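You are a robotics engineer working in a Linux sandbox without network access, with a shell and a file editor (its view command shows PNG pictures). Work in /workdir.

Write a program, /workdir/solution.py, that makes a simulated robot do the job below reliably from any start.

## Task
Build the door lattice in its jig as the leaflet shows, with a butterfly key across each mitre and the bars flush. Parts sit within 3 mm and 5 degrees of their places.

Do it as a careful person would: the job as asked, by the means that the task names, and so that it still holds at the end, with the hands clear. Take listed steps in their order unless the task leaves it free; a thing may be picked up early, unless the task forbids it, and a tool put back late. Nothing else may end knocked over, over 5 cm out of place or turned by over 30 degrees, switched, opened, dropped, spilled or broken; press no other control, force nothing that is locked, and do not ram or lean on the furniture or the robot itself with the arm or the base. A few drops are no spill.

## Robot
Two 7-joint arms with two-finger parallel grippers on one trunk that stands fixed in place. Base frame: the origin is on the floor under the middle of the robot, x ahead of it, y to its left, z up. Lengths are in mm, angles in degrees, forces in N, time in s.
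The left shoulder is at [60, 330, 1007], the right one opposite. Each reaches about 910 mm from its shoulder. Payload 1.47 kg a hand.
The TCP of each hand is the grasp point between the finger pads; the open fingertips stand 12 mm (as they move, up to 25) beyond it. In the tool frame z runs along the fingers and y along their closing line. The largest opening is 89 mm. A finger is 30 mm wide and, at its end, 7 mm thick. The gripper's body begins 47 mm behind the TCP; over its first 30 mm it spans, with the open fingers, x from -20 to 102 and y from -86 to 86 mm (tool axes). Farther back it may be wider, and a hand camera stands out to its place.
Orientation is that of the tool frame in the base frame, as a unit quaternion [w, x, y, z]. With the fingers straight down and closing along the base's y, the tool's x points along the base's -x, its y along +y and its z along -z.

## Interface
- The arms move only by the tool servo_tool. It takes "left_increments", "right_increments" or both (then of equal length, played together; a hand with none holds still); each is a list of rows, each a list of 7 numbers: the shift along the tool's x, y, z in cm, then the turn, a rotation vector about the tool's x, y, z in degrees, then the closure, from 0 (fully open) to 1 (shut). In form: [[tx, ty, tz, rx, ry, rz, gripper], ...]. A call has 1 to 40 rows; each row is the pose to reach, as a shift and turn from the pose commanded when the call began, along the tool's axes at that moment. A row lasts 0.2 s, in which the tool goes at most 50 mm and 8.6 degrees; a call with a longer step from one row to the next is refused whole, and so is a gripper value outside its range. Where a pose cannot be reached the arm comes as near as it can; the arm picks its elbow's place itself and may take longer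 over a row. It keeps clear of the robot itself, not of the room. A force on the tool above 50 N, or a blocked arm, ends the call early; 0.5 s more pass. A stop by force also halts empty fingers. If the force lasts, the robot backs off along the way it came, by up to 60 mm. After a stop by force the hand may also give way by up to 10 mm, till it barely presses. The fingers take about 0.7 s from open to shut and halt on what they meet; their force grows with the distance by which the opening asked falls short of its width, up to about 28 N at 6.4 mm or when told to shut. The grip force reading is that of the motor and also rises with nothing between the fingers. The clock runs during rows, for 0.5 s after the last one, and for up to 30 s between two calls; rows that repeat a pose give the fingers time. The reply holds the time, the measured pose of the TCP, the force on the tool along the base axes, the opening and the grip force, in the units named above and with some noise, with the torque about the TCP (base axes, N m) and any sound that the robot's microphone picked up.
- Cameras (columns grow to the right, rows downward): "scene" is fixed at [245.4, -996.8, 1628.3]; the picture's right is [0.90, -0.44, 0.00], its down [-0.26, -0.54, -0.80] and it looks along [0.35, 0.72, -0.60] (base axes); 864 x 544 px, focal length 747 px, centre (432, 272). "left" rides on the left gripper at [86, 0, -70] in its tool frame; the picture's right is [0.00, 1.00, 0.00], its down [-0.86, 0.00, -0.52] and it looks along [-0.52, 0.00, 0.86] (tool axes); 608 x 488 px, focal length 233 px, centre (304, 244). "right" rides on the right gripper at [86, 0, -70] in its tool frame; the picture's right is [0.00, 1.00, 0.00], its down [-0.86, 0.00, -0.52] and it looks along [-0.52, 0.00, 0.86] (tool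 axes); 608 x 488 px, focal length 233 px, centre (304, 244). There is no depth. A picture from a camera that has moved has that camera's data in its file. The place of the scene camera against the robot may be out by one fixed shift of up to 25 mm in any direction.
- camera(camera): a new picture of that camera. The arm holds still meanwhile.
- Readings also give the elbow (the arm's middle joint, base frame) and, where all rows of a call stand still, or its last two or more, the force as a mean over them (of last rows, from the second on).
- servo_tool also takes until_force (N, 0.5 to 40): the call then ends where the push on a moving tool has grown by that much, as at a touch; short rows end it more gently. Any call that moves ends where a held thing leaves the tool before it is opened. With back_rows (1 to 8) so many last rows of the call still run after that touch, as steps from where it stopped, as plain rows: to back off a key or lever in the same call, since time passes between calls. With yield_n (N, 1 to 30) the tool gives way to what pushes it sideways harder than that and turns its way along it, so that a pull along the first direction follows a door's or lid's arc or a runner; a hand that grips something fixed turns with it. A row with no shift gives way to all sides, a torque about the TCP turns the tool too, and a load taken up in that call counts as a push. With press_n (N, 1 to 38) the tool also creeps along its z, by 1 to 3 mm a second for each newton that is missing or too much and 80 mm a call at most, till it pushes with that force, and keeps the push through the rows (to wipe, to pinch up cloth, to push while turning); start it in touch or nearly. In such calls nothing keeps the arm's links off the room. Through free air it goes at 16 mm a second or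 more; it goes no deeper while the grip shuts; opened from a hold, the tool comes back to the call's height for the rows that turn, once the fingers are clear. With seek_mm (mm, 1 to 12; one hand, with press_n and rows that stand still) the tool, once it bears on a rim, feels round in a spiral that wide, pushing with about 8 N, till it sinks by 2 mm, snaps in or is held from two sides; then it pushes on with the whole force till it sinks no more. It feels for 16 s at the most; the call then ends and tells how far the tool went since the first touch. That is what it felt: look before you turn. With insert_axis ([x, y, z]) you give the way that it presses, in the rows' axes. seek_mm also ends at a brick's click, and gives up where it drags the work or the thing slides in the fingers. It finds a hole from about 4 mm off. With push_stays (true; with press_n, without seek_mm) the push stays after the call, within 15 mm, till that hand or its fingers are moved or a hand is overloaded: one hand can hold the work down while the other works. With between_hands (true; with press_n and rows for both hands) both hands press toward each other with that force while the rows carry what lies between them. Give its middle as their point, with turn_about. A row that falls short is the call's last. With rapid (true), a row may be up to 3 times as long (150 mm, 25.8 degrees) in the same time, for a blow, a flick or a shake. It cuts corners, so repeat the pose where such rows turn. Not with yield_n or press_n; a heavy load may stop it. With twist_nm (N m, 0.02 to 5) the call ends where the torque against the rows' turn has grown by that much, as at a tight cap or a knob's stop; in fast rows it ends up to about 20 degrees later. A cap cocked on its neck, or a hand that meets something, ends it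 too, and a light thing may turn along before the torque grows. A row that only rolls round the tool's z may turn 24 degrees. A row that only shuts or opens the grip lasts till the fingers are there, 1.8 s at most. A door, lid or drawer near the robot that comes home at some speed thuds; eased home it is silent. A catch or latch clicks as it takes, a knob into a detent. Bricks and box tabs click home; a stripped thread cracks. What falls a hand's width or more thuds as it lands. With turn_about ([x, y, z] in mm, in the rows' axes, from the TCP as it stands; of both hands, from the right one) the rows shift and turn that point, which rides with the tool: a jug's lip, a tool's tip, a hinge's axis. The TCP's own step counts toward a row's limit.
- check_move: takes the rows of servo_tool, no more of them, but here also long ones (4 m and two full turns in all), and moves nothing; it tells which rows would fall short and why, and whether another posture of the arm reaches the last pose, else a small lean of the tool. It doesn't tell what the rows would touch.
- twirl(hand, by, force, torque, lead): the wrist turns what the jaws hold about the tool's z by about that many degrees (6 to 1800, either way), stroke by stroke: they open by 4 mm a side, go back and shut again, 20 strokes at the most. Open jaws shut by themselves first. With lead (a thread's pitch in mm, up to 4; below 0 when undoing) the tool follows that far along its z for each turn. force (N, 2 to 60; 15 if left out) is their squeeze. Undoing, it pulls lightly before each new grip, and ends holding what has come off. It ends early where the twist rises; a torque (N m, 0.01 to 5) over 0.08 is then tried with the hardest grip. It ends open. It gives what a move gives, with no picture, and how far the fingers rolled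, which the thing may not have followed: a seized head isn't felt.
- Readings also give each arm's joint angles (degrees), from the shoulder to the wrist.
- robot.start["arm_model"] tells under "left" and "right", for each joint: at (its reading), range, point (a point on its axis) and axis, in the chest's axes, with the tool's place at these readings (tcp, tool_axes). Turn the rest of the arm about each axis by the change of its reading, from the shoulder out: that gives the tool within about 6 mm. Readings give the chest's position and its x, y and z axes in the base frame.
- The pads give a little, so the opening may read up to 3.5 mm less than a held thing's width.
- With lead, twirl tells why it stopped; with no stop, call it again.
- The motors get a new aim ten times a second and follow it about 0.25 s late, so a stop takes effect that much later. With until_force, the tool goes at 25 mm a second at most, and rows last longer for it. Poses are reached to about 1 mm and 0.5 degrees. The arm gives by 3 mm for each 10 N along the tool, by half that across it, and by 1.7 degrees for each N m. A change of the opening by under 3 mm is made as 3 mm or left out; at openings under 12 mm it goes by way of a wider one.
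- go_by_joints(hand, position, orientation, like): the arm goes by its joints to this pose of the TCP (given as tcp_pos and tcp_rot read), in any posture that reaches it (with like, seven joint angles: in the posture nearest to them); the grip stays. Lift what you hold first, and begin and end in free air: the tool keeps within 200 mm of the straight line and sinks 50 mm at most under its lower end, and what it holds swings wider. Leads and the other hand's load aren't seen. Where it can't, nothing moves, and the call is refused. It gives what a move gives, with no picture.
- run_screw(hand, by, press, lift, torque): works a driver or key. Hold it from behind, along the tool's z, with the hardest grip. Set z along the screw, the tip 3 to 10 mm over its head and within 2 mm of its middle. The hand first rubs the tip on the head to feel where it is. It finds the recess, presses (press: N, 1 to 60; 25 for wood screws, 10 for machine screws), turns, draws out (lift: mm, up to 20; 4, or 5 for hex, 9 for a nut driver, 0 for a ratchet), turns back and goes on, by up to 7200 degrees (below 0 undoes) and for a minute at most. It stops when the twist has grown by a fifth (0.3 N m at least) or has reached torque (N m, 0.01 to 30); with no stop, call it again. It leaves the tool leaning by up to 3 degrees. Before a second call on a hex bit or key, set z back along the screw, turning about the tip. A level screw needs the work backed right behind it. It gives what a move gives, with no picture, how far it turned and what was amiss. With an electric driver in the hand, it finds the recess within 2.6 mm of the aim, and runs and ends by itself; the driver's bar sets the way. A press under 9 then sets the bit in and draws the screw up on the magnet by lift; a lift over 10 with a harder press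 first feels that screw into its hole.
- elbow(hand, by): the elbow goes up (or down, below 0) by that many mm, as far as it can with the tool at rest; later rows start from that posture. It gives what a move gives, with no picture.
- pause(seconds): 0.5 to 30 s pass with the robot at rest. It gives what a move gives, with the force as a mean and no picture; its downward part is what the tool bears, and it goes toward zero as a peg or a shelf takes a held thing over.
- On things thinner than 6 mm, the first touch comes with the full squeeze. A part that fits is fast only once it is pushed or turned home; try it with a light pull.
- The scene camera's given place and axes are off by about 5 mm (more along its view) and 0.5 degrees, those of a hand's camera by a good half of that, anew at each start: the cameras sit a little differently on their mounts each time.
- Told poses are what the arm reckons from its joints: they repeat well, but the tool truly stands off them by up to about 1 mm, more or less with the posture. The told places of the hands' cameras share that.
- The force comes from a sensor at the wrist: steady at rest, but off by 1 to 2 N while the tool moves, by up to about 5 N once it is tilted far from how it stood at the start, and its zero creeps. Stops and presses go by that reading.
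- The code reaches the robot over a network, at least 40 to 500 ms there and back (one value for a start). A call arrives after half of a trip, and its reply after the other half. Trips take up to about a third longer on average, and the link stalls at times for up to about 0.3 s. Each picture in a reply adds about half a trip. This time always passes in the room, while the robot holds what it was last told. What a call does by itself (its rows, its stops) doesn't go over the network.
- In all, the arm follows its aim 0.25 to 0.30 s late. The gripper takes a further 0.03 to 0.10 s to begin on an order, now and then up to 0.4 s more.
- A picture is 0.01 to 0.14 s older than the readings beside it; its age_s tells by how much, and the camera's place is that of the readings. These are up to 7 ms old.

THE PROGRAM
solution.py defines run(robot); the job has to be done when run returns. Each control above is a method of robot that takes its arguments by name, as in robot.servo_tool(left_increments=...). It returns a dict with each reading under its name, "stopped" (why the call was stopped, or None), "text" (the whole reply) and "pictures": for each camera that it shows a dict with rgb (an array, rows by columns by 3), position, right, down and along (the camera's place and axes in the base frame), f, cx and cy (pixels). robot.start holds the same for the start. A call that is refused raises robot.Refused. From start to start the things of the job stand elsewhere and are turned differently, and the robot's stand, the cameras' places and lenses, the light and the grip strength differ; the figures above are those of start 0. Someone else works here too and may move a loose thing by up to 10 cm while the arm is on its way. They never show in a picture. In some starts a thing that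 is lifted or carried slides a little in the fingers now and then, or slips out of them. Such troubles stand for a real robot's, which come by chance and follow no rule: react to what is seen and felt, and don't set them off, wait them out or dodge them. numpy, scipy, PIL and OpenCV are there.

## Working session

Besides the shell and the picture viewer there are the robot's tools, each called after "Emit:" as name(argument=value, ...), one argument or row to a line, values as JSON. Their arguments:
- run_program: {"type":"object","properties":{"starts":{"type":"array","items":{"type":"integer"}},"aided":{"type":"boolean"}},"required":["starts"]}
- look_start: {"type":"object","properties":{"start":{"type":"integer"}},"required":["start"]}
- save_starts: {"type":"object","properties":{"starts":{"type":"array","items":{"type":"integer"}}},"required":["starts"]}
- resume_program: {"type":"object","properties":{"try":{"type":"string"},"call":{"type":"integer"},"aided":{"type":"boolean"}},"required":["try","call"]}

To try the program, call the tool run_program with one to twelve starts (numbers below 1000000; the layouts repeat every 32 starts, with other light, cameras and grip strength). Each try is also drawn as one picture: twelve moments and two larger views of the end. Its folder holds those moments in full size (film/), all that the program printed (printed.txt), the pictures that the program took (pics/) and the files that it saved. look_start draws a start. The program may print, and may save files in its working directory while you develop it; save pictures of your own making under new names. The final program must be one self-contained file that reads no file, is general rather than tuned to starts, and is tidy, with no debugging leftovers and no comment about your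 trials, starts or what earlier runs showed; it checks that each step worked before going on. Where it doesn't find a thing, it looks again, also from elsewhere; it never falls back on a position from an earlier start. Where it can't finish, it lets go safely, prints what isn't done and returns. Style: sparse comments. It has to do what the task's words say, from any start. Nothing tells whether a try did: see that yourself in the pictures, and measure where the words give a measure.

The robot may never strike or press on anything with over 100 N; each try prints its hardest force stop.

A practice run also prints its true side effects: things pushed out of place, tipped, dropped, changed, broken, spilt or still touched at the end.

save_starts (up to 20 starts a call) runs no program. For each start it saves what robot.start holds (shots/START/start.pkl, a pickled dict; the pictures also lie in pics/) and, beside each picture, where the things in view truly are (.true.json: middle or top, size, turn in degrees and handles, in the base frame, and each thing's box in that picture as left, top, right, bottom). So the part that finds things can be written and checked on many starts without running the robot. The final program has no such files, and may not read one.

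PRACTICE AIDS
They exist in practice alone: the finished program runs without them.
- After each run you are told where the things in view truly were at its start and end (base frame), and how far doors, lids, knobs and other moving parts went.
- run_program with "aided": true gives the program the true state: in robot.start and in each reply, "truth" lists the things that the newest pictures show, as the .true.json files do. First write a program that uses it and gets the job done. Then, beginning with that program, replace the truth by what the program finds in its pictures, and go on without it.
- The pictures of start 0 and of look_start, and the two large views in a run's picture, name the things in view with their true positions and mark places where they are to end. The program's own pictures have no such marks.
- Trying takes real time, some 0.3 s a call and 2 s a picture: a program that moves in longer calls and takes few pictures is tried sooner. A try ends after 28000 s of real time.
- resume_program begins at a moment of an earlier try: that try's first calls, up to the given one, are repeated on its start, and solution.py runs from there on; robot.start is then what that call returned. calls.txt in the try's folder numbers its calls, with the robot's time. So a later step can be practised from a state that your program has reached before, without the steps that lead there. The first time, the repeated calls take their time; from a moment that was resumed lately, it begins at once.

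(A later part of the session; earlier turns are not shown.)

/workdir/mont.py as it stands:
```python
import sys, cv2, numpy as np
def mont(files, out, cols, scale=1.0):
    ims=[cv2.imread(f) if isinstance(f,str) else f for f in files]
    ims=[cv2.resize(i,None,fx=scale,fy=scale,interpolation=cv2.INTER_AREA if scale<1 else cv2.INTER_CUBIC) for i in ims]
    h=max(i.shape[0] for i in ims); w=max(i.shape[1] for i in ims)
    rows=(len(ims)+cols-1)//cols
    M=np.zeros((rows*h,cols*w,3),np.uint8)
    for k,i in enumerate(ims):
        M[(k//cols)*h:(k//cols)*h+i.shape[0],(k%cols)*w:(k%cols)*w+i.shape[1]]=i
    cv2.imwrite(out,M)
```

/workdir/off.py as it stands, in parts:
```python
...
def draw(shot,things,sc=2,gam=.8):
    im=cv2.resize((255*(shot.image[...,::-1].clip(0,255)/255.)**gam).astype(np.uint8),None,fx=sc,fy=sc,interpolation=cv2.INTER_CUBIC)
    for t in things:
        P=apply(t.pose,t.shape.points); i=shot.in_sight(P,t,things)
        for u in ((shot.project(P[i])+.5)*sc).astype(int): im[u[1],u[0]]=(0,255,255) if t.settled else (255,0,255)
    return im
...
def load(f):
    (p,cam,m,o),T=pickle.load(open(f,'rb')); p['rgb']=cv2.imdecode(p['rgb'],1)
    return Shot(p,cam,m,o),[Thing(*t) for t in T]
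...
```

```bash
cd /workdir && cat runs/016_start3/log.txt | cut -c1-220 | head -150
```

```text
mount 7 [-1.97  2.2  -7.31  0.28  0.16 -0.11  5.69  7.37 -0.42  0.37] rms [0.42 0.8  0.48 0.9  0.29 0.34]
mount 7 [ 0.74  0.85 -4.77 -0.06 -0.17 -0.22 -0.75  0.87  0.55 -0.12] rms [1.16 1.87 1.96 2.3  1.57 0.69]
18
78 == near rail left (array([-10.9,   0. ,   5. ]), 0, 20, 32) 45 1.7
81 seen 0.99 [ 0.77  0.62  0.11 -0.    0.    0.  ] drift [-0.63  0.49  0.03  0.   -0.02 -0.  ]
82 down None [-0.14  0.18 -0.29  0.21  0.06  0.15] 44.8 [ 0.  -0.1  0.7]
83 seen 1.0 [-0.1  -0.14 -0.07 -0.   -0.   -0.  ] drift [-0.63  0.23 -0.3  -0.   -0.03 -0.01]
84 down None [0.08 0.6  0.03 0.21 0.07 0.16] 44.8 [0.2 0.  0.9]
85 shut 32.0 [0.1 0.2 1.2] [ 0.02  0.5  -0.09  0.1   0.06  0.14]
87 held 1.0 slip [ 0.22  0.01 -0.   -0.    0.   -0.03] drift [-0.49  0.49  0.08  0.   -0.01 -0.  ] w 32.0
91 held 1.0 slip [ 0.01 -0.03 -0.    0.    0.    0.  ] drift [ 0.16  0.05  0.09 -0.    0.01 -0.01] w 32.0
93 held 0.99 slip [-0.    0.   -0.    0.    0.    0.01] drift [ 0.15 -0.09  0.03  0.    0.    0.  ] w 32.0
93   error [-0.46 -0.12 24.86 -0.21  0.04 -0.01]
94   insert True [ 0.09  0.53  0.47 -0.07 -0.11 -0.03] [-0.1  0.4  0.4] [ 20.  32.   7. 110.  27.  33. -87.] [ 21.  31.   6. 110.  28.  33. -87.]
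95 held 0.91 slip [-0.   -0.01 -0.    0.    0.   -0.01] drift [ 0.01 -0.01  0.01 -0.   -0.    0.  ] w 32.0
95   error [ 0.36  0.32  0.32 -0.14 -0.16 -0.13]
96   open 36.4 [0.2 0.5 0.1]
99 PLACED 0.9 [ 0.31  0.25  0.7   0.13 -0.06 -0.1 ]
99 == right rail left (array([-10.9,   0. ,   5. ]), 0, 20, 32) 45 2.0
103 seen 1.0 [ 0.41  0.35  0.13 -0.    0.   -0.09] drift [-0.  0. -0. -0.  0.  0.]
104 down None [-0.05 -0.12  0.21  0.05  0.04  0.01] 44.4 [-0.3  0.1  0. ]
105 seen 1.0 [ 0.01 -0.27 -0.03  0.    0.    0.02] drift [ 0.  0.  0. -0.  0.  0.]
106 down None [-0.18 -0.19  0.56  0.04  0.04  0.03] 44.4 [0.1 0.2 0.5]
107 shut 32.0 [0.2 0.2 2. ] [ 0.16 -0.29 -0.38  0.15  0.03  0.05]
109 held 1.0 slip [-0.33  0.   -0.   -0.    0.    0.  ] drift [ 0.  0.  0. -0. -0. -0.] w 32.0
115 held 0.99 slip [-0.06  0.02 -0.   -0.    0.   -0.01] drift [ 0.03 -1.    0.19  0.01 -0.01  0.07] w 32.0
117 held 1.0 slip [ 0.02 -0.02 -0.    0.    0.    0.  ] drift [ 0.14 -0.91  0.13  0.01  0.    0.04] w 32.0
117   error [-0.48  0.5  24.7  -0.07  0.03  0.  ]
118   insert True [ 0.4   0.03 10.94 -0.15  0.19  0.21] [ 1.2 -1.2 -0.6] [ 39.  53.  -4.  73. -13.  39.  46.] [ 39.  53.  -4.  72. -14.  39.  47.]
120 held 0.44 slip [-0.83  0.32  0.   -0.   -0.   -0.41] drift [ 0.22 -1.09 -0.07  0.01 -0.    0.05] w 32.0
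120   error [-1.06  0.6  25.55  0.22 -0.12 -0.71]
121   insert True [ 0.11 -0.19  0.07  0.11 -0.4  -0.37] [0.5 0.  1.2] [ 40.  54.  -5.  73. -14.  38.  47.] [ 39.  54.  -4.  73. -15.  38.  47.]
122 held 0.93 slip [ 0.78 -0.29 -0.01  0.    0.    0.43] drift [ 0.27 -0.58  0.35 -0.01  0.    0.02] w 32.0
122   error [ 0.39 -0.07  0.64  0.16 -0.41 -0.11]
123   open 36.4 [-0.1 -0.1  0.6]
126 PLACED 0.95 [ 0.82 -0.48  0.04  0.12  0.02  0.01]
126 == far rail left (array([ 0. , 39.7,  4.3]), -90, 18, 43.3) 45.3 11.9
130 seen 1.0 [-0.48 -0.69  0.27 -0.   -0.    0.04] drift [ 0. -0.  0. -0.  0.  0.]
131 down None [-0.22 -0.01 -0.21 -0.15 -0.02  0.04] 45.6 [0.1 0.2 0.4]
132 seen 1.0 [-0.25  0.18  0.01 -0.   -0.    0.01] drift [ 0.  0.  0. -0.  0. -0.]
133 down None [-0.64 -0.26  0.4  -0.15 -0.02  0.05] 45.6 [0.3 0.4 0.7]
134 shut 43.2 [0.3 0.  1. ] [-0.65 -0.16  0.09 -0.23 -0.1   0.04]
136 held 0.21 slip [ 0.31 -1.88  0.    0.    0.    0.09] drift [ 0. -0.  0. -0. -0.  0.] w 43.2
141 held 0.91 slip [ 0.16  1.67  0.   -0.   -0.   -0.08] drift [ 0.12 -0.65  0.48 -0.01  0.01  0.02] w 43.2
143 held 0.95 slip [ 0.03 -0.    0.   -0.   -0.    0.01] drift [ 0.37 -0.7   0.42 -0.01  0.01  0.01] w 43.2
143   error [-0.05  0.62 24.62 -0.05 -0.15 -0.01]
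144   insert False [-0.44 -0.12 -0.28 -0.18  0.09 -0.02] [-1.7  1.2  3.1] [ 26.  58.  -2.  65. -10.  41.  32.] [27. 58. -3. 65. -9. 41. 31.]
145 held 0.99 slip [-0.13 -0.    0.   -0.   -0.    0.03] drift [ 0.26 -0.46  0.29 -0.01  0.    0.04] w 43.2
145   error [-0.43 -0.37 -0.05 -0.22  0.09  0.07]
146   open 45.6 [ 0.  -0.1  0.4]
149 PLACED 0.97 [-0.51  0.09  0.25 -0.01 -0.07  0.1 ]
149 == left rail left (array([11.8,  0. , 10. ]), 180, 20, 32) 45 1.8
152 seen 1.0 [-0.61 -0.04  0.   -0.   -0.    0.06] drift [-0.31 -0.23 -0.21  0.    0.    0.06]
153 down None [-0.05  0.19  0.12  0.01 -0.04 -0.02] 44.8 [0.5 0.3 0.4]
154 seen 1.0 [-0.11 -0.12 -0.   -0.    0.    0.01] drift [-0.33 -0.16 -0.3  -0.   -0.02  0.02]
155 down None [ 0.09  0.32 -0.07  0.01 -0.02  0.02] 44.8 [0.2 0.  0.5]
156 shut 32.0 [ 0.4 -0.1  0.3] [ 0.09  0.32 -0.07  0.01 -0.02  0.02]
158 held 0.99 slip [-0.01  0.02 -0.   -0.   -0.    0.03] drift [-0.27 -0.1  -0.29  0.    0.    0.06] w 32.0
161 held 0.98 slip [-0.01  0.   -0.   -0.   -0.    0.01] drift [-0.36 -0.05  0.35 -0.01 -0.01  0.08] w 32.0
163 held 0.99 slip [ 0.01  0.   -0.   -0.   -0.    0.01] drift [-0.08 -0.11  0.5   0.    0.    0.07] w 32.0
163   error [ 0.01 -0.17 25.06 -0.2  -0.12 -0.01]
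164   insert True [-0.59  0.15  0.69 -0.13  0.03 -0.01] [-1.9  0.5  2.9] [ 22.  35.  -4. 107. -12.  20.  30.] [ 22.  35.  -4. 107. -12.  20.  30.]
165 held 0.93 slip [-0.06  0.08 -0.    0.   -0.    0.02] drift [ 0.1  -0.16  0.25  0.01 -0.01  0.08] w 32.0
165   error [-0.26  0.11  0.4  -0.17 -0.03  0.01]
166   open 36.4 [ 0.1 -0.3  0.5]
169 PLACED 0.84 [-0.51  0.57  0.51  0.34  0.07  0.01]
169 == far left key left (array([0. , 7. , 9.5]), -90, 30, 27.7) 40.7 4.8
173 seen 1.0 [ 0.31 -0.86  0.01  0.   -0.   -0.23] drift [-0.02  0.11  0.28 -0.02  0.01  0.04]
174 down None [-0.09  0.5   0.6   0.14  0.06 -0.16] 40.4 [0.1 0.4 0.2]
175 seen 0.98 [ 0.05  0.12 -0.    0.    0.    0.13] drift [-0.06  0.24  0.17 -0.01  0.    0.  ]
176 down None [ 0.29 -0.27  0.44  0.05  0.24 -0.11] 40.4 [0.1 0.3 0.4]
177 shut 28.0 [-0.1  0.1  0.4] [ 0.31 -0.31  0.22  0.05  0.24 -0.11]
179 held 1.0 slip [-0.02  0.33  0.   -0.   -0.    0.05] drift [-0.01  0.21  0.21 -0.02  0.01  0.04] w 28.0
183 held 1.0 slip [-0.06 -0.07 -0.   -0.   -0.   -0.02] drift [ 0.2   0.46  0.15 -0.    0.   -0.02] w 28.0
185 held 1.0 slip [ 0.14  0.04  0.    0.   -0.   -0.03] drift [ 0.28  0.07  0.21 -0.    0.01  0.01] w 28.0
185   error [-0.29 -0.18 11.12  0.05  0.07 -0.08]
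186   insert True [-0.53  0.09  5.62  0.07  0.08 -0.02] [ 0.  -0.5  0.3] [ 26.  59.  -7.  60. -27.  52.  83.] [ 26.  59.  -7.  60. -28.  52.  83.]
188 held 0.95 slip [-0.04  0.14 -0.   -0.    0.    0.07] drift [ 0.12  0.31  0.21 -0.    0.   -0.01] w 28.0
188   error [ 0.52  0.13 10.92  0.06  0.05 -0.02]
189   insert False [ 0.38  0.23 -0.5   0.07  0.07  0.03] [-0.5  0.   3.7] [ 26.  59.  -8.  60. -27.  52.  83.] [ 26.  59.  -7.  60. -28.  52.  84.]
190 held 0.55 slip [-0.8  -2.01  0.    0.    0.    0.04] drift [ 0.21  0.3   0.27 -0.    0.01 -0.  ] w 28.0
190   error [-0.32 -1.78 -0.3   0.03  0.03  0.03]
191   open 32.0 [ 0.1 -0.6  2.2]
194 PLACED 1.0 [ 0.43  0.35  0.69 -0.03  0.01 -0.17]
194 == far right key left (array([0. , 7. , 9.5]), -90, 40, 27.7) 40.7 6.4
198 seen 1.0 [-0.34  0.02 -0.02  0.    0.   -0.15] drift [-0.66 -1.35 -0.2   0.05 -0.02  0.02]
199 down None [ 0.01 -0.02  0.09  0.07  0.11 -0.03] 40.8 [ 0.2 -0.2  0.5]
200 seen 1.0 [ 0.28 -0.44  0.01  0.   -0.    0.05] drift [ 0.   -1.02 -1.02  0.05 -0.02  0.03]
201 down None [0.05 0.15 0.07 0.14 0.08 0.04] 40.8 [ 0.4 -0.1  0.2]
202 shut 28.0 [ 0.3 -0.1  0.3] [-0.05  0.51  0.11  0.03  0.11 -0.  ]
204 held 1.0 slip [-0.44 -0.17 -0.    0.   -0.    0.11] drift [-0.29 -1.34 -0.13  0.05 -0.01  0.03] w 28.0
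208 held 1.0 slip [ 0.68  0.01 -0.   -0.    0.   -0.04] drift [-0.71 -0.01 -0.52 -0.06  0.    0.05] w 28.0
210 held 1.0 slip [-0.01 -0.04 -0.    0.   -0.    0.04] drift [-0.8  -0.2  -0.49 -0.06  0.    0.07] w 28.0
210   error [-0.16 -0.51 11.19 -0.08 -0.13  0.03]
211   insert False [ 0.05 -0.57  0.83 -0.23 -0.15  0.12] [-1.2  0.5  4.2] [ 23.  63.  10.  64.  16.  15. -36.] [ 23.  63.   9.  64.  18.  15. -36.]
212 held 1.0 slip [-0.01  0.01  0.    0.   -0.    0.04] drift [-0.7  -0.06 -0.49 -0.07  0.    0.06] w 28.0
212   error [ 0.   -0.63  0.8  -0.17 -0.09  0.08]
213   open 32.0 [0.2 0.  0.1]
216 PLACED 1.0 [-0.3  -0.55  0.02  0.14 -0.05  0.5 ]
216 == near left key right (array([ 0. , -7. ,  9.5]), 90, 20, 27.7) 40.7 4.7
223 seen 0.92 [ 0.59  0.16  0.01 -0.   -0.   -0.06] drift [ 0.23 -0.25  0.05  0.02  0.01  0.02]
224 down None [-0.13  0.28  0.1  -0.08 -0.17 -0.21] 40.4 [ 0.4 -0.4 -0.3]
225 seen 0.98 [-0.13 -0.07 -0.01 -0.   -0.    0.02] drift [ 0.19  0.03 -0.11  0.01  0.01  0.  ]
226 down None [ 0.28  0.11 -0.14 -0.07 -0.17 -0.17] 40.4 [ 0.5  0.1 -0.4]
227 shut 28.0 [ 0.6  0.1 -0.4] [ 0.18  0.11 -0.29 -0.07 -0.17 -0.17]
229 held 0.76 slip [-0.19  0.91  0.    0.   -0.    0.22] drift [ 0.4  -0.32  0.02  0.02  0.01  0.02] w 28.0
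234 held 1.0 slip [ 0.18 -0.32  0.    0.    0.    0.09] drift [ 0.19 -0.34  0.45  0.01  0.   -0.03] w 28.0
236 held 0.92 slip [ 0.01 -0.1   0.    0.    0.    0.18] drift [ 0.05 -0.16  0.42  0.01  0.   -0.04] w 28.0
236   error [-0.23 -0.4  10.91  0.09  0.04  0.11]
237   insert True [-0.68  0.21  7.09  0.03  0.14  0.17] [ 0.1 -0.3  0.3] [ 53.  56.  -6.  60. -16.  66. 102.] [ 52.  56.  -4.  60. -18.  66. 102.]
239 held 0.9 slip [ 0.05 -0.13  0.    0.    0.    0.16] drift [ 0.22 -0.39  0.43  0.01  0.01 -0.03] w 28.0
239   error [ 1.01 -0.63 10.6   0.08  0.04  0.27]
240   insert True [-0.12  0.68  0.95  0.22  0.05 -0.19] [ 0.4 -0.4  0.6] [ 53.  57.  -6.  60. -16.  66. 102.] [ 52.  57.  -4.  60. -18.  66. 103.]
241 held 0.78 slip [-0.51 -0.07 -0.   -0.    0.    0.13] drift [ 0.25 -0.28  0.56  0.02  0.01 -0.05] w 28.0
241   error [-0.43  0.28  1.04  0.14  0.04 -0.12]
242   open 32.0 [ 0.1 -0.3  0.2]
245 PLACED 1.0 [ 0.25  0.63  1.42  0.06 -0.04 -0.56]
245 == near right key right (array([ 0. , -7. ,  9.5]), 90, 30, 27.7) 40.7 3.9
251 seen 0.9 [-0.73  0.13  0.01  0.   -0.   -0.29] drift [-0.41  0.89  0.43 -0.    0.01 -0.02]
252 down None [-0.07  0.24  0.14 -0.06 -0.09 -0.16] 40.8 [ 0.1  0.  -0.5]
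253 seen 0.81 [-0.15 -0.14  0.01  0.   -0.    0.21] drift [-0.24  0.78  0.66  0.01  0.01 -0.02]
254 down None [ 0.16 -0.04 -0.31 -0.17 -0.08  0.02] 40.8 [ 0.4  0.2 -0.3]
255 shut 28.0 [ 0.3  0.1 -0.2] [ 0.02 -0.03 -0.28 -0.17 -0.08  0.02]
257 held 0.95 slip [-0.26 -0.08  0.   -0.    0.   -0.41] drift [-0.12  0.72  0.65 -0.    0.02 -0.02] w 28.0
260 held 0.92 slip [ 0.2  -0.42  0.   -0.    0.    0.36] drift [ 0.24  0.45  0.48 -0.01 -0.04 -0.01] w 28.0
262 held 0.95 slip [ 0.19  0.08  0.   -0.    0.    0.08] drift [ 0.26  0.37  0.63 -0.01 -0.05 -0.  ] w 28.0
262   error [ 0.05  0.13 10.65  0.07  0.18  0.01]
263   insert True [ 0.39  0.36  6.33  0.22  0.22 -0.03] [ 0.6  0.1 -0.6] [ 15.  22.  15. 128.  55.   4. -71.] [  1.  23.  28. 131.  35.  -0. -55.]
265 held 0.95 slip [ 0.02 -0.09 -0.    0.   -0.    0.07] drift [ 0.18  0.4   0.71 -0.02 -0.06 -0.03] w 28.0
265   error [-0.34 -0.16 10.85 -0.38 -0.31  0.07]
266   insert True [ 0.19 -0.37  5.57 -0.46 -0.25  0.11] [ 0.7 -0.5 -0.7] [ 17.  22.  14. 128.  53.   3. -69.] [  4.  22.  25. 131.  33.   0. -53.]
268 held 0.97 slip [ 0.06 -0.06  0.    0.   -0.   -0.03] drift [ 0.38  0.27  0.38 -0.02 -0.05 -0.03] w 28.0
268   error [-0.88 -0.17 11.47  0.07  0.18  0.01]
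269   insert True [ 0.41 -0.29  5.64  0.18  0.15 -0.03] [ 1.  -0.4 -0.1] [ 15.  22.  16. 128.  55.   3. -71.] [  1.  23.  28. 131.  33.  -1. -54.]
271 held 0.95 slip [-0.08 -0.02 -0.   -0.    0.    0.11] drift [ 0.18  0.37  0.37 -0.01 -0.05 -0.03] w 28.0
271   error [-0.36 -0.21 11.18  0.17  0.11  0.07]
272   insert True [-0.11  0.08  5.73  0.18  0.14  0.08] [ 1.  -0.5 -0.6] [ 15.  22.  16. 128.  55.   3. -71.] [  1.  23.  28. 132.  33.  -1. -53.]
274 held 1.0 slip [ 0.05 -0.05 -0.    0.   -0.    0.02] drift [ 0.25  0.28  0.54 -0.02 -0.05 -0.02] w 28.0
274   error [-0.48 -0.16 10.91 -0.31 -0.35  0.14]
275   insert True [ 0.19  0.34  6.6  -0.3  -0.44  0.17] [ 1.1  0.1 -0.1] [ 16.  21.  14. 129.  52.   3. -68.] [  3.  22.  25. 131.  31.  -0. -52.]
277 held 0.97 slip [-0.04  0.02 -0.   -0.    0.    0.03] drift [ 0.22  0.29  0.31 -0.02 -0.05 -0.02] w 28.0
277   error [-0.57 -0.4  11.03  0.15  0.16 -0.38]
278   insert True [ 0.46 -0.15  5.86  0.2   0.05 -0.52] [ 1.6 -1.   0.3] [ 15.  22.  16. 129.  55.   2. -70.] [  0.  23.  28. 132.  29.  -1. -49.]
280 held 0.97 slip [-0.01  0.   -0.    0.    0.    0.06] drift [ 0.24  0.15  0.27 -0.01 -0.06 -0.03] w 28.0
280   error [-1.37 -0.36 11.08  0.17  0.02  0.12]
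281   insert True [-1.51  0.02  7.21  0.14  0.03  0.16] [0.2 0.  0.2] [ 15.  21.  16. 129.  54.   3. -70.] [  2.  22.  27. 132.  34.  -0. -54.]
283 held 0.97 slip [ 0.07  0.02  0.    0.   -0.    0.02] drift [ 0.17  0.18  0.5  -0.01 -0.04 -0.02] w 28.0
283   error [ 0.3  -0.54 11.22 -0.33  0.02  0.13]
284   insert True [ 0.74 -0.02 -0.41 -0.4   0.01  0.14] [ 0.8 -0.3 -0.6] [ 15.  23.  16. 128.  54.   2. -70.] [  0.  24.  28. 132.  26.  -1. -48.]
285 held 1.0 slip [-0.01  0.12  0.   -0.    0.   -0.01] drift [ 0.64  0.51  0.43 -0.01 -0.05 -0.02] w 28.0
```

View /workdir/start0/pics/000_scene.png

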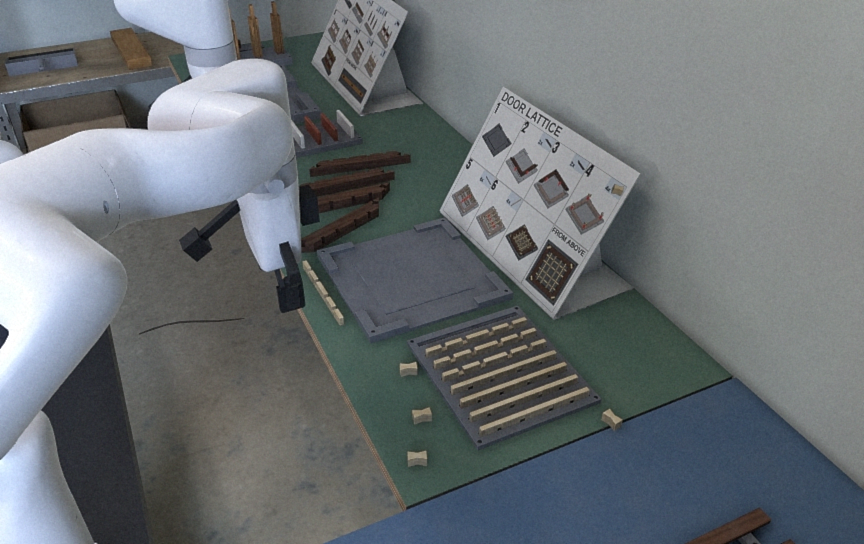

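```bash
cd /workdir && for n in 0 8 10 13 14; do echo "--- $n"; tail -8 runs/016_start$n/log.txt | cut -c1-230; done; cat > v4.py <<'E'
from off import *
ims=[]
for n in (0,8,10,13,14):
    f=sorted(glob.glob(f'runs/016_start{n}/s0*.pkl'))[-1]
    s,T=load(f); ims.append(draw(s,T,1))
mont(ims,'tmp/a.png',3)
E
python v4.py
```

```text
--- 0
112 down None [-0.37 -0.32 -0.02 -0.06  0.11  0.08] 44.5 [-0.3  0.   0. ]
113 seen 0.97 [ 0.01 -0.14  0.11 -0.   -0.   -0.03] drift [ 0.  0.  0.  0.  0. -0.]
114 down None [-0.14 -0.38 -0.22 -0.04  0.22  0.06] 44.5 [-0.3  0.1  0. ]
115 shut 31.9 [-0.2  0.2 -0.1] [-0.12 -0.28 -0.21 -0.04  0.22  0.06]
117 held 1.0 slip [ 0.14  0.08 -0.    0.    0.    0.08] drift [ 0.  0.  0. -0. -0. -0.] w 31.9
119 STOP stopped (left hand): the held thing left the tool; the commanded pose is now the measured one
119 TROUBLE stopped (left hand): the held thing left the tool; the commanded pose is now the measured one 0.0
122 lost
--- 8
107 seen 1.0 [0.05 0.16 0.01 0.   0.   0.01] drift [-0.  0.  0.  0. -0.  0.]
108 down stopped in row 6 (left hand): the force on the tool changed by as much as was asked; the commanded pose now lies on the row's line, as far along as the tool got [ 1.88  0.02 -7.43  0.05 -0.03 -0.17] 45.6 [ 0.4  0.1 -0.6]
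109 shut 43.1 [ 0.1  0.1 -0.5] [ 2.13  0.32 -8.5  -0.03 -0.11 -0.17]
110 STOP stopped in row 6 (left hand): the held thing left the tool; the commanded pose is now the measured one
111 held 0.02 slip [ 0.05  1.25 -0.    0.   -0.   -0.79] drift [ 0. -0. -0.  0.  0. -0.] w 8.4
117 held 0.11 slip [-1.39 -0.25  0.01 -0.   -0.   -0.17] drift [ 0.34  0.55  0.06  0.    0.02 -0.  ] w 0.0
117 TROUBLE lost 0.0
121 lost
--- 10
152 seen 0.92 [ 0.67 -0.04  0.17 -0.   -0.    0.01] drift [ 0.  0. -0.  0. -0. -0.]
153 down None [-0.02  0.05 -0.05 -0.09  0.17 -0.04] 45.3 [ 0.1 -0.1 -0.7]
154 seen 0.0 [-0.01  0.71  0.    0.    0.   -0.56] drift [ 0.  0.  0. -0.  0.  0.]
155 down None [-0.51 -0.09 -0.38 -0.09  0.1  -0.19] 45.3 [-0.1 -0.3 -0.4]
156 shut 0.0 [ 0.4 -0.2 -0.4] [ 0.48  0.19 -0.44 -0.09  0.1  -0.19]
158 held 0.0 slip [ 0.    0.77  0.   -0.   -0.    0.  ] drift [ 0.  0.  0.  0. -0. -0.] w 0.0
158 TROUBLE lost 0.0
163 lost
--- 13
195 seen 0.94 [-0.19 -0.65  0.    0.    0.    0.51] drift [-0.77 -0.46 -1.02  0.03 -0.04  0.01]
196 down None [ 0.13  0.18  0.24 -0.09  0.    0.04] 40.7 [0.  0.1 0.1]
197 seen 0.02 [-0.61  4.08  0.    0.   -0.   -0.1 ] drift [-0.86 -1.07 -0.83  0.03 -0.03  0.02]
198 down None [-0.02  0.06 -0.2  -0.04 -0.01 -0.06] 40.7 [-0.2  0.2  0.1]
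199 shut 0.0 [-0.2  0.2  0.1] [-0.03  0.16 -0.21 -0.04 -0.01 -0.06]
201 held 0.0 slip [ 0.  0.  0.  0. -0.  0.] drift [-1.1  -0.88 -0.51  0.02 -0.03  0.01] w 0.0
201 TROUBLE lost 0.0
204 lost
--- 14
374 seen 0.0 [-0.01 -5.53 -0.01  0.    0.   -0.27] drift [ 0.54 -0.69 -0.56  0.05 -0.    0.02]
375 down None [-0.59 -0.31 -0.15 -0.32  0.04 -0.2 ] 21.1 [ 0.  -0.4  0.1]
376 seen 0.24 [ 0.    0.26 -0.   -0.    0.    0.7 ] drift [ 0.77 -0.35 -0.63  0.03 -0.    0.02]
377 down None [-0.42  0.02 -0.04 -0.24  0.04  0.05] 21.1 [-0.3 -0.4 -0.1]
378 shut 0.0 [-0.4 -0.4  0. ] [-0.42  0.02 -0.04 -0.24  0.04  0.05]
380 held 0.01 slip [-0.27 -1.45 -0.01  0.    0.   -0.23] drift [ 0.72 -0.63 -0.63  0.03  0.    0.03] w 0.0
380 TROUBLE lost 0.0
383 lost
```

View /workdir/tmp/a.png

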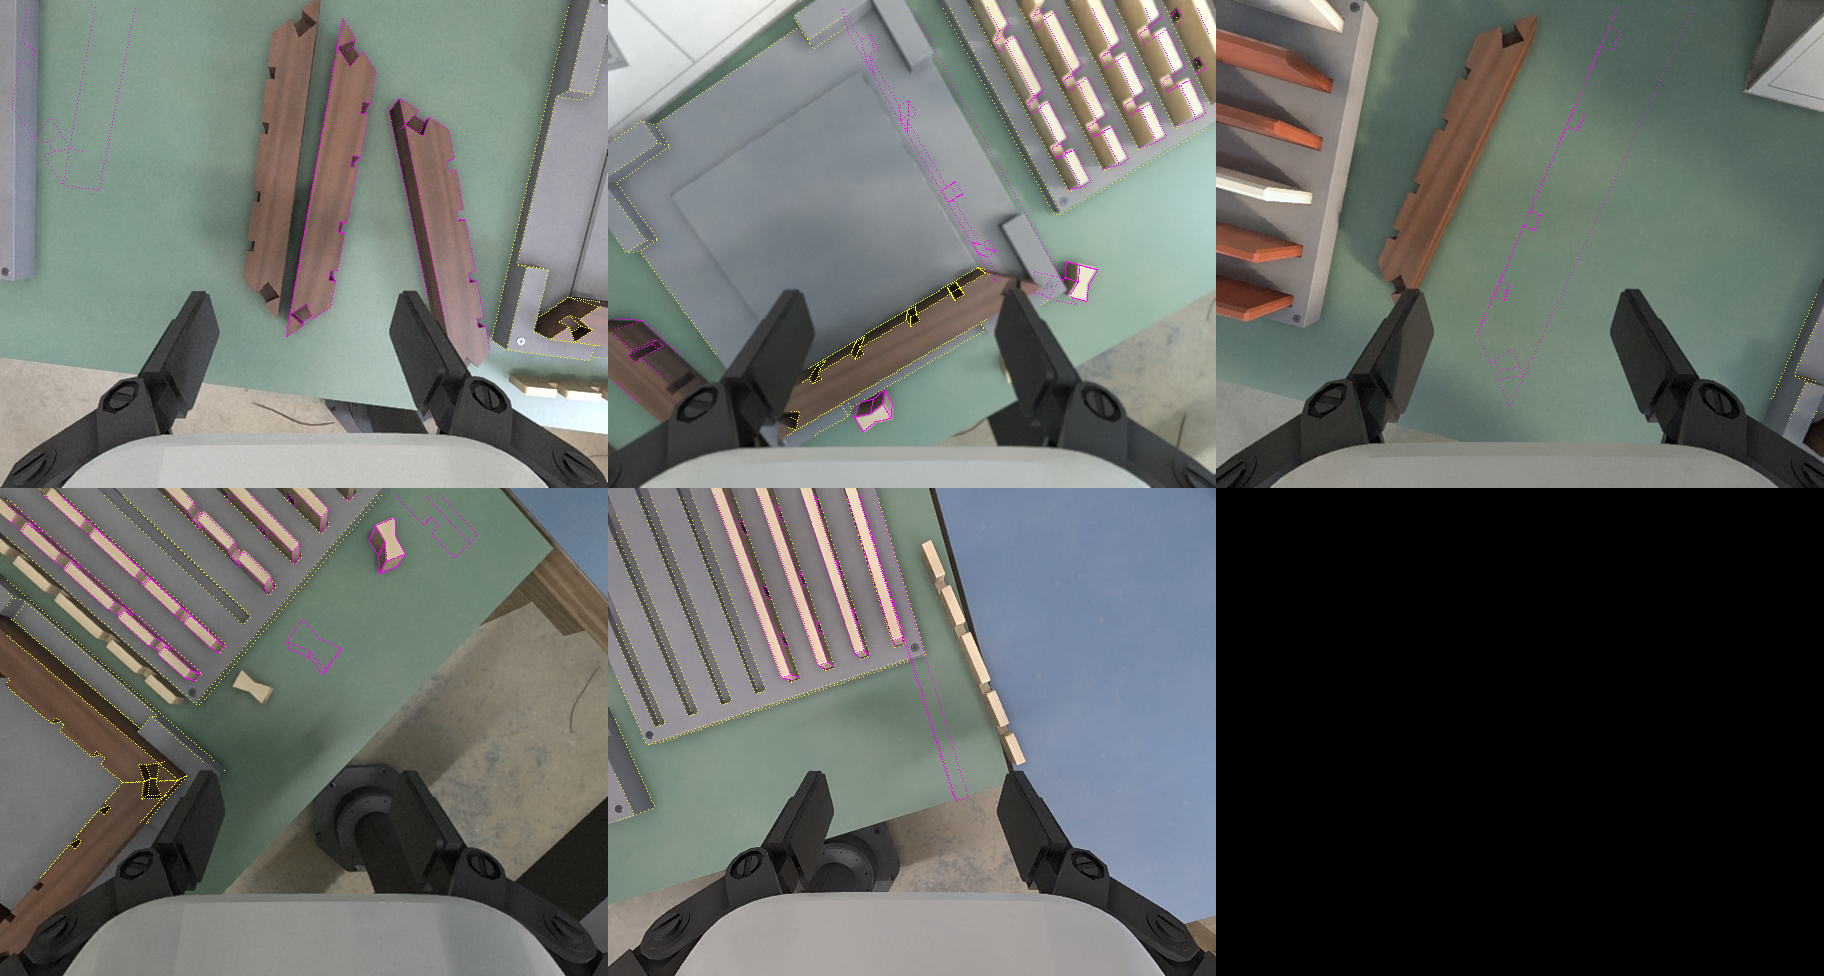

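```bash
cd /workdir && for n in 3 5 7 9 11 14 15 13 10; do echo "--- $n"; awk '/==/{h=$0} / held /{if ($3<0.7) {if (h!="") print h; h=""; print}}' runs/016_start$n/log.txt | cut -c1-90; done
```

```text
--- 3
99 == right rail left (array([-10.9,   0. ,   5. ]), 0, 20, 32) 45 2.0
120 held 0.44 slip [-0.83  0.32  0.   -0.   -0.   -0.41] drift [ 0.22 -1.09 -0.07  0.01 -0
126 == far rail left (array([ 0. , 39.7,  4.3]), -90, 18, 43.3) 45.3 11.9
136 held 0.21 slip [ 0.31 -1.88  0.    0.    0.    0.09] drift [ 0. -0.  0. -0. -0.  0.] w
169 == far left key left (array([0. , 7. , 9.5]), -90, 30, 27.7) 40.7 4.8
190 held 0.55 slip [-0.8  -2.01  0.    0.    0.    0.04] drift [ 0.21  0.3   0.27 -0.    0
315 == lower bar 2 right (array([-6.5,  0. ,  6.8]), 0, 30, 8) 16.6 2.9
334 held 0.62 slip [ 0.47 -0.11  0.   -0.    0.    0.19] drift [-0.18  0.66 -0.17 -0.01  0
338 == lower bar 3 right (array([-12. ,   0. ,   6.8]), 0, 20, 8) 16.6 2.1
348 held 0.62 slip [-0.29 -0.14 -0.   -0.    0.    0.05] drift [ 0.02 -0.27  0.23 -0.02 -0
352 held 0.63 slip [ 0.52  0.4   0.    0.   -0.   -0.12] drift [-0.01  0.8   0.37 -0.01  0
356 held 0.63 slip [ 0.16 -0.13 -0.    0.   -0.    0.06] drift [-0.08  0.73  0.25  0.02  0
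360 == lower bar 4 right (array([-12. ,   0. ,   6.8]), 0, 20, 8) 21 1.7
369 held 0.63 slip [-0.14 -0.11 -0.   -0.   -0.   -0.06] drift [ 0.28 -0.27  0.47 -0.07 -0
--- 5
352 == lower bar 4 right (array([-12. ,   0. ,   6.8]), 0, 20, 8) 21 1.8
363 held 0.68 slip [-0.12 -0.11 -0.   -0.   -0.   -0.11] drift [-0.28 -0.07 -0.43  0.02 -0
--- 7
79 == near rail left (array([-10.9,   0. ,   5. ]), 0, 20, 32) 45 1.9
99 held 0.66 slip [ 0.66 -0.07  0.    0.   -0.   -0.17] drift [-0.1   0.07 -0.03 -0.   -0.
--- 9
194 == far right key left (array([0. , 7. , 9.5]), -90, 30, 27.7) 40.7 4.1
212 held 0.52 slip [ 0.03 -2.05 -0.   -0.    0.   -0.11] drift [-0.   -0.55  0.39  0.01  0
243 == near right key right (array([ 0. , -7. ,  9.5]), 90, 10, 27.7) 40.7 2.7
254 held 0.56 slip [ 0.12 -0.16  0.   -0.    0.    0.2 ] drift [ 0.54 -0.14  0.2   0.    0
--- 11
332 == lower bar 2 right (array([-12. ,   0. ,   6.8]), 0, 20, 8) 16.6 2.1
346 held 0.69 slip [-0.17  0.25 -0.    0.   -0.    0.02] drift [ 0.48 -0.87  0.01  0.01 -0
348 held 0.6 slip [-0.27 -0.05 -0.    0.    0.    0.01] drift [ 0.62 -0.82 -0.01  0.02 -0.
375 == lower bar 4 right (array([-12. ,   0. ,   6.8]), 0, 20, 8) 21 1.7
384 held 0.61 slip [-0.03 -0.49 -0.   -0.    0.    0.01] drift [-1.33  0.26 -0.65 -0.05 -0
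388 held 0.67 slip [-0.15  0.24 -0.    0.    0.   -0.04] drift [ 0.72 -0.83  0.01  0.01 -0
390 held 0.6 slip [-0.18 -0.07 -0.   -0.    0.    0.05] drift [ 0.69 -0.82  0.14  0.03 -0.
392 held 0.51 slip [ 0.8  -0.05  0.   -0.   -0.    0.04] drift [ 0.86 -0.74 -0.13  0.03 -0
--- 14
131 == far rail right (array([ 0. , 40.3,  4.3]), -90, 14, 43.3) 45.3 11.4
154 held 0.34 slip [ 0.13  0.9   0.   -0.    0.   -0.08] drift [ 0.55  0.5  -0.97 -0.02 -0
183 == far left key right (array([ 0. , -7. ,  9.5]), 90, 30, 27.7) 40.7 4.5
212 held 0.64 slip [ 0.16  1.94 -0.   -0.    0.    0.16] drift [-0.44  0.77 -0.48 -0.01 -0
370 == upper bar 1 right (array([-12. ,   0. ,   6.8]), 0, 20, 8) 21 1.4
380 held 0.01 slip [-0.27 -1.45 -0.01  0.    0.   -0.23] drift [ 0.72 -0.63 -0.63  0.03  0
--- 15
--- 13
126 == far rail left (array([ 0. , 40.3,  4.3]), -90, 14, 43.3) 45.3 11.4
139 held 0.63 slip [ 0.01 -0.01  0.   -0.   -0.   -0.03] drift [ 0.02 -0.3   0.84  0.02  0
141 held 0.68 slip [ 0.02 -0.01  0.   -0.   -0.    0.01] drift [ 0.16 -0.3   0.54  0.02  0
191 == far right key left (array([0. , 7. , 9.5]), -90, 30, 27.7) 40.7 4.8
201 held 0.0 slip [ 0.  0.  0.  0. -0.  0.] drift [-1.1  -0.88 -0.51  0.02 -0.03  0.01] w 
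--- 10
148 == left rail left (array([ 0. , 40.3,  4.3]), -90, 14, 43.3) 45.3 13.3
158 held 0.0 slip [ 0.    0.77  0.   -0.   -0.    0.  ] drift [ 0.  0.  0.  0. -0. -0.] w 
```

```bash
cd /workdir && for n in 3 5 7 9 11; do echo "--- $n"; awk '/==/{h=$3" "$4" "$5; c=0} / insert /{c++} /PLACED/{print h, "tries", c, $0}' runs/016_start$n/log.txt | cut -c1-110; done
```

```text
--- 3
near rail left tries 1 99 PLACED 0.9 [ 0.31  0.25  0.7   0.13 -0.06 -0.1 ]
right rail left tries 2 126 PLACED 0.95 [ 0.82 -0.48  0.04  0.12  0.02  0.01]
far rail left tries 1 149 PLACED 0.97 [-0.51  0.09  0.25 -0.01 -0.07  0.1 ]
left rail left tries 1 169 PLACED 0.84 [-0.51  0.57  0.51  0.34  0.07  0.01]
far left key tries 2 194 PLACED 1.0 [ 0.43  0.35  0.69 -0.03  0.01 -0.17]
far right key tries 1 216 PLACED 1.0 [-0.3  -0.55  0.02  0.14 -0.05  0.5 ]
near left key tries 2 245 PLACED 1.0 [ 0.25  0.63  1.42  0.06 -0.04 -0.56]
near right key tries 8 289 PLACED 0.9 [ 0.53  0.48  0.76 -0.04 -0.05  0.03]
lower bar 1 tries 1 315 PLACED 1.0 [-0.06 -0.47 -1.05 -0.12 -0.31 -0.05]
lower bar 2 tries 1 338 PLACED 0.94 [ 0.23 -0.2  -1.08  0.11 -0.02  0.03]
lower bar 3 tries 1 360 PLACED 0.95 [-0.48 -0.15 -1.59  0.31 -0.07  0.12]
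lower bar 4 tries 2 384 PLACED 1.0 [-0.36 -0.11 -1.32  0.13  0.27 -0.05]
upper bar 1 tries 1 406 PLACED 1.0 [ 0.8   0.04 -0.14 -0.   -0.06  0.14]
upper bar 2 tries 1 428 PLACED 1.0 [ 0.84 -0.16 -0.26  0.   -0.01  0.14]
upper bar 3 tries 1 450 PLACED 1.0 [ 0.85 -0.07 -0.11 -0.   -0.14  0.16]
upper bar 4 tries 1 471 PLACED 0.99 [ 0.79 -0.05 -0.15 -0.   -0.07  0.13]
--- 5
near rail left tries 1 98 PLACED 0.95 [ 0.4   0.18 -0.26 -0.06 -0.02  0.05]
right rail right tries 1 126 PLACED 0.89 [ 0.16 -0.13  0.06 -0.07 -0.1   0.14]
far rail left tries 1 152 PLACED 0.83 [ 0.25  0.15 -0.02  0.41  0.24 -0.12]
left rail left tries 1 176 PLACED 0.83 [-0.43  0.53  0.07  0.24  0.15  0.17]
far left key tries 1 197 PLACED 1.0 [-0.39 -0.32  1.27 -0.08 -0.03  0.06]
far right key tries 4 232 PLACED 1.0 [ 0.16 -0.06  1.33 -0.08 -0.02  0.07]
near left key tries 1 260 PLACED 0.85 [ 0.31 -0.11  0.96 -0.03 -0.01  0.21]
near right key tries 1 285 PLACED 1.0 [ 0.45 -0.16  0.81  0.05  0.01 -0.05]
lower bar 1 tries 2 309 PLACED 1.0 [ 0.3  -0.16 -1.11  0.09  0.28  0.08]
lower bar 2 tries 1 331 PLACED 1.0 [-0.16 -0.18 -1.3   0.18  0.34  0.01]
lower bar 3 tries 1 352 PLACED 1.0 [-0.37 -0.37 -0.86  0.16  0.12  0.07]
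lower bar 4 tries 1 377 PLACED 1.0 [-0.7  -0.43 -0.95  0.14  0.41 -0.  ]
upper bar 1 tries 1 398 PLACED 1.0 [-0.01  0.05  0.3  -0.    0.04  0.13]
upper bar 2 tries 1 420 PLACED 1.0 [ 0.    0.21  0.28 -0.   -0.    0.19]
upper bar 3 tries 1 442 PLACED 1.0 [-0.    0.13  0.14 -0.    0.02  0.23]
upper bar 4 tries 1 464 PLACED 1.0 [ 0.73  0.2  -0.36 -0.01 -0.12  0.18]
--- 7
near rail left tries 2 105 PLACED 0.89 [-0.24 -0.08  0.16 -0.08 -0.08 -0.03]
right rail left tries 1 129 PLACED 0.89 [ 0.04 -0.08 -0.05  0.09  0.21  0.02]
far rail left tries 1 153 PLACED 0.95 [ 0.13 -0.44 -0.14 -0.08  0.06  0.01]
left rail left tries 1 173 PLACED 0.96 [-0.7  -0.11 -0.05 -0.2   0.   -0.04]
far left key tries 1 206 PLACED 1.0 [-0.01  0.18  0.69  0.01 -0.02  0.52]
far right key tries 1 229 PLACED 1.0 [ 0.   -0.05  0.31 -0.03 -0.   -0.24]
near left key tries 2 259 PLACED 1.0 [-0.22 -0.81  1.25 -0.12  0.04  0.53]
near right key tries 1 284 PLACED 1.0 [ 0.45  0.73  1.84  0.14 -0.08 -0.43]
lower bar 1 tries 1 308 PLACED 0.84 [ 0.29 -0.08 -0.65  0.46  0.25  0.  ]
lower bar 2 tries 1 330 PLACED 0.82 [ 0.37  0.03 -1.14 -0.02  0.42 -0.05]
lower bar 3 tries 1 351 PLACED 0.9 [-0.16  0.12 -1.16  0.34  0.21 -0.22]
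lower bar 4 tries 1 372 PLACED 0.95 [ 0.05 -0.13 -0.8   0.13  0.3  -0.09]
upper bar 1 tries 1 393 PLACED 1.0 [ 0.85  0.15 -0.41  0.    0.14 -0.03]
upper bar 2 tries 1 415 PLACED 1.0 [ 0.61  0.22 -0.18  0.02  0.12  0.05]
upper bar 3 tries 2 440 PLACED 1.0 [ 0.65 -0.22 -0.27  0.01  0.06 -0.14]
upper bar 4 tries 2 464 PLACED 1.0 [ 0.02  0.11  0.34 -0.   -0.1  -0.22]
--- 9
near rail left tries 1 101 PLACED 0.95 [ 0.3   0.42  0.16  0.02 -0.01 -0.02]
right rail left tries 1 127 PLACED 0.92 [ 0.71 -0.15 -0.04 -0.02 -0.04 -0.01]
far rail left tries 1 151 PLACED 0.8 [-0.13 -0.3   0.26 -0.16  0.29 -0.02]
left rail left tries 1 172 PLACED 0.91 [-0.52  0.09  0.21 -0.33  0.19 -0.05]
far left key tries 1 194 PLACED 1.0 [-0.67 -0.3   1.12 -0.1  -0.02 -0.29]
far right key tries 1 216 PLACED 1.0 [ 0.29 -0.65  1.84 -0.05 -0.02  0.45]
near left key tries 1 243 PLACED 1.0 [ 0.41  0.07  1.4   0.07  0.   -0.85]
near right key tries 2 269 PLACED 0.82 [-0.17  0.61  0.8   0.09  0.04  0.56]
lower bar 1 tries 1 292 PLACED 0.9 [ 0.56 -0.64 -1.39 -0.2   0.26 -0.02]
lower bar 2 tries 1 314 PLACED 1.0 [ 0.18 -0.67 -1.49 -0.11 -0.04 -0.15]
lower bar 3 tries 1 335 PLACED 0.98 [ 0.3  -0.56 -1.44 -0.02  0.11 -0.15]
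lower bar 4 tries 1 356 PLACED 0.88 [-0.05 -0.44 -0.7  -0.03  0.07 -0.09]
upper bar 1 tries 1 380 PLACED 1.0 [ 0.82 -0.07 -0.36 -0.09 -0.02 -0.02]
upper bar 2 tries 1 402 PLACED 1.0 [ 0.8   0.17 -0.3  -0.06 -0.09 -0.13]
upper bar 3 tries 2 427 PLACED 1.0 [ 0.55  0.21 -0.38 -0.01  0.14  0.03]
upper bar 4 tries 1 447 PLACED 1.0 [ 0.48  0.26 -0.29 -0.01  0.13  0.01]
--- 11
near rail left tries 1 98 PLACED 0.92 [ 0.34  0.46 -0.32  0.18  0.01  0.11]
right rail left tries 1 123 PLACED 0.85 [ 0.32  0.23 -0.47  0.07  0.22  0.03]
far rail left tries 1 147 PLACED 0.97 [-0.74  0.02  3.15 -0.68  1.77 -0.  ]
left rail left tries 1 168 PLACED 0.9 [-0.27  0.13 -0.33 -0.24  0.09  0.13]
far left key tries 8 211 PLACED 1.0 [-0.01 -0.55  1.87 -0.09  0.04 -0.43]
far right key tries 2 240 PLACED 1.0 [ 0.26  0.12  0.62 -0.07 -0.02 -0.12]
near left key tries 5 275 PLACED 0.96 [-0.34 -0.24  0.42 -0.   -0.09  0.52]
near right key tries 1 308 PLACED 1.0 [-0.15  0.17  0.14 -0.    0.01  0.48]
lower bar 1 tries 2 332 PLACED 0.93 [-0.16 -0.42 -0.81 -0.18  0.02  0.15]
lower bar 2 tries 1 354 PLACED 0.96 [-0.16 -0.43 -1.34 -0.01  0.09  0.12]
lower bar 3 tries 1 375 PLACED 1.0 [-0.17 -0.68 -1.65 -0.16  0.12  0.14]
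lower bar 4 tries 1 396 PLACED 0.85 [-0.08 -0.78 -1.51 -0.08  0.14  0.11]
upper bar 1 tries 2 420 PLACED 0.0 [-0.38 -0.06  0.27  0.    0.21  0.02]
upper bar 2 tries 1 442 PLACED 1.0 [-0.    0.19  0.1  -0.01 -0.05  0.1 ]
upper bar 3 tries 1 464 PLACED 1.0 [ 0.68  0.26 -0.59 -0.    0.02 -0.11]
upper bar 4 tries 1 486 PLACED 1.0 [-0.15  0.27  0.05 -0.01 -0.14  0.1 ]
```

```bash
cd /workdir && cat > v4.py <<'E'
from off import *
ims=[]
for a in sys.argv[2:]:
    r,n,c=a.split(':')
    s,T=load(f'runs/{r}_start{n}/s{int(c):04d}.pkl'); ims.append(draw(s,T,float(sys.argv[1])))
mont(ims,'tmp/a.png',3 if len(ims)>4 else 2)
E
python v4.py 1.5 016:3:120 016:3:136 016:14:154 016:11:147; sed -n '/far rail/,/left rail/p' runs/016_start11/log.txt | cut -c1-170;  sed -n '/far rail/,/left rail/p' runs/016_start14/log.txt | cut -c1-170
```

```text
123 == far rail left (array([61.8,  0. , 10. ]), 180, 20, 32) 45 5.6
127 seen 0.99 [ 0.43  0.2  -0.   -0.    0.   -0.04] drift [ 0.76  0.22 -0.07 -0.    0.01 -0.02]
128 down None [ 0.65  0.34 -0.06  0.13 -0.08  0.29] 44.4 [-0.1 -0.3 -0.2]
129 seen 0.98 [-0.76  0.18 -0.06 -0.    0.   -0.01] drift [ 0.22  0.09 -0.04 -0.    0.   -0.01]
130 down None [ 0.26  0.1   0.25  0.13 -0.07  0.27] 44.4 [-0.1 -0.2  0.1]
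131 shut 31.9 [-0.4 -0.4  1. ] [ 0.23  0.2   0.03  0.01 -0.08  0.25]
133 held 0.96 slip [ 0.22  0.    0.    0.   -0.    0.39] drift [ 0.81  0.25 -0.1  -0.01  0.01 -0.02] w 31.9
139 held 0.9 slip [-0.03  0.02  0.   -0.    0.   -0.02] drift [ 0.6   0.27 -0.32 -0.01  0.02  0.  ] w 31.9
141 held 0.96 slip [ 0.03 -0.03  0.   -0.    0.   -0.  ] drift [ 0.67  0.14 -0.31  0.    0.02 -0.  ] w 31.9
141   error [-0.59  0.   24.96 -0.05  0.15 -0.03]
142   insert True [-0.78 -0.28  2.32 -0.11  0.59  0.04] [-0.1 -0.3  0.3] [ 16.  63.   5.  53.  18.  59. -81.] [ 16.  63.   4.  53.  18.  59. -81.]
143 held 0.72 slip [-0.72  0.03 -0.01 -0.    0.    0.02] drift [ 0.5   0.06 -0.03 -0.    0.01 -0.  ] w 31.9
143   error [-1.46  0.08  2.5  -0.06  0.57  0.04]
144   open 36.4 [ 0.  -0.5  0.3]
147 PLACED 0.97 [-0.74  0.02  3.15 -0.68  1.77 -0.  ]
147 == left rail left (array([10.9,  0. ,  5. ]), 180, 20, 32) 45 1.4
131 == far rail right (array([ 0. , 40.3,  4.3]), -90, 14, 43.3) 45.3 11.4
141 seen 1.0 [ 0.15 -0.06  0.31 -0.   -0.   -0.01] drift [-0.79  0.   -1.19 -0.   -0.03 -0.01]
142 down None [-0.06 -0.24  0.43  0.08  0.09  0.15] 45.2 [ 0.1 -0.4  0.1]
143 seen 0.99 [ 0.11 -0.08  0.21  0.   -0.   -0.01] drift [-0.55  0.18 -1.45 -0.   -0.03 -0.02]
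144 down None [-0.23 -0.2   0.1   0.17  0.15  0.08] 45.2 [ 0.3 -0.4  0.1]
145 shut 43.2 [ 0.1 -0.4  0.3] [-0.18 -0.1  -0.1   0.08  0.08  0.15]
147 held 0.9 slip [ 0.18 -0.17 -0.    0.    0.    0.09] drift [-0.2   0.22 -0.98 -0.01 -0.02 -0.  ] w 43.2
150 held 0.86 slip [-0.1   0.01 -0.    0.    0.    0.01] drift [ 0.35  0.18 -0.63  0.03 -0.01  0.02] w 43.2
152 held 0.9 slip [ 0.    0.01 -0.    0.    0.    0.  ] drift [ 0.44  0.17 -0.62  0.04 -0.    0.03] w 43.2
152   error [ 0.09  0.35 25.22  0.11  0.1   0.15]
153   insert True [ 0.23  0.51  3.21 -0.14 -0.1  -0.05] [-0.4 -0.6  0.6] [23. 57. -2. 65. -5. 45. 25.] [23. 57. -2. 65. -6. 45. 26.]
154 held 0.34 slip [ 0.13  0.9   0.   -0.    0.   -0.08] drift [ 0.55  0.5  -0.97 -0.02 -0.    0.04] w 43.2
154   error [ 0.59  1.61  2.92 -0.06 -0.09 -0.07]
155   open 43.2 [-0.2 -0.3  0.2]
158 PLACED 0.97 [ 0.98  0.36  4.56 -1.37 -1.85  0.02]
158 == left rail left (array([10.9,  0. ,  5. ]), 180, 20, 32) 45 1.4
```

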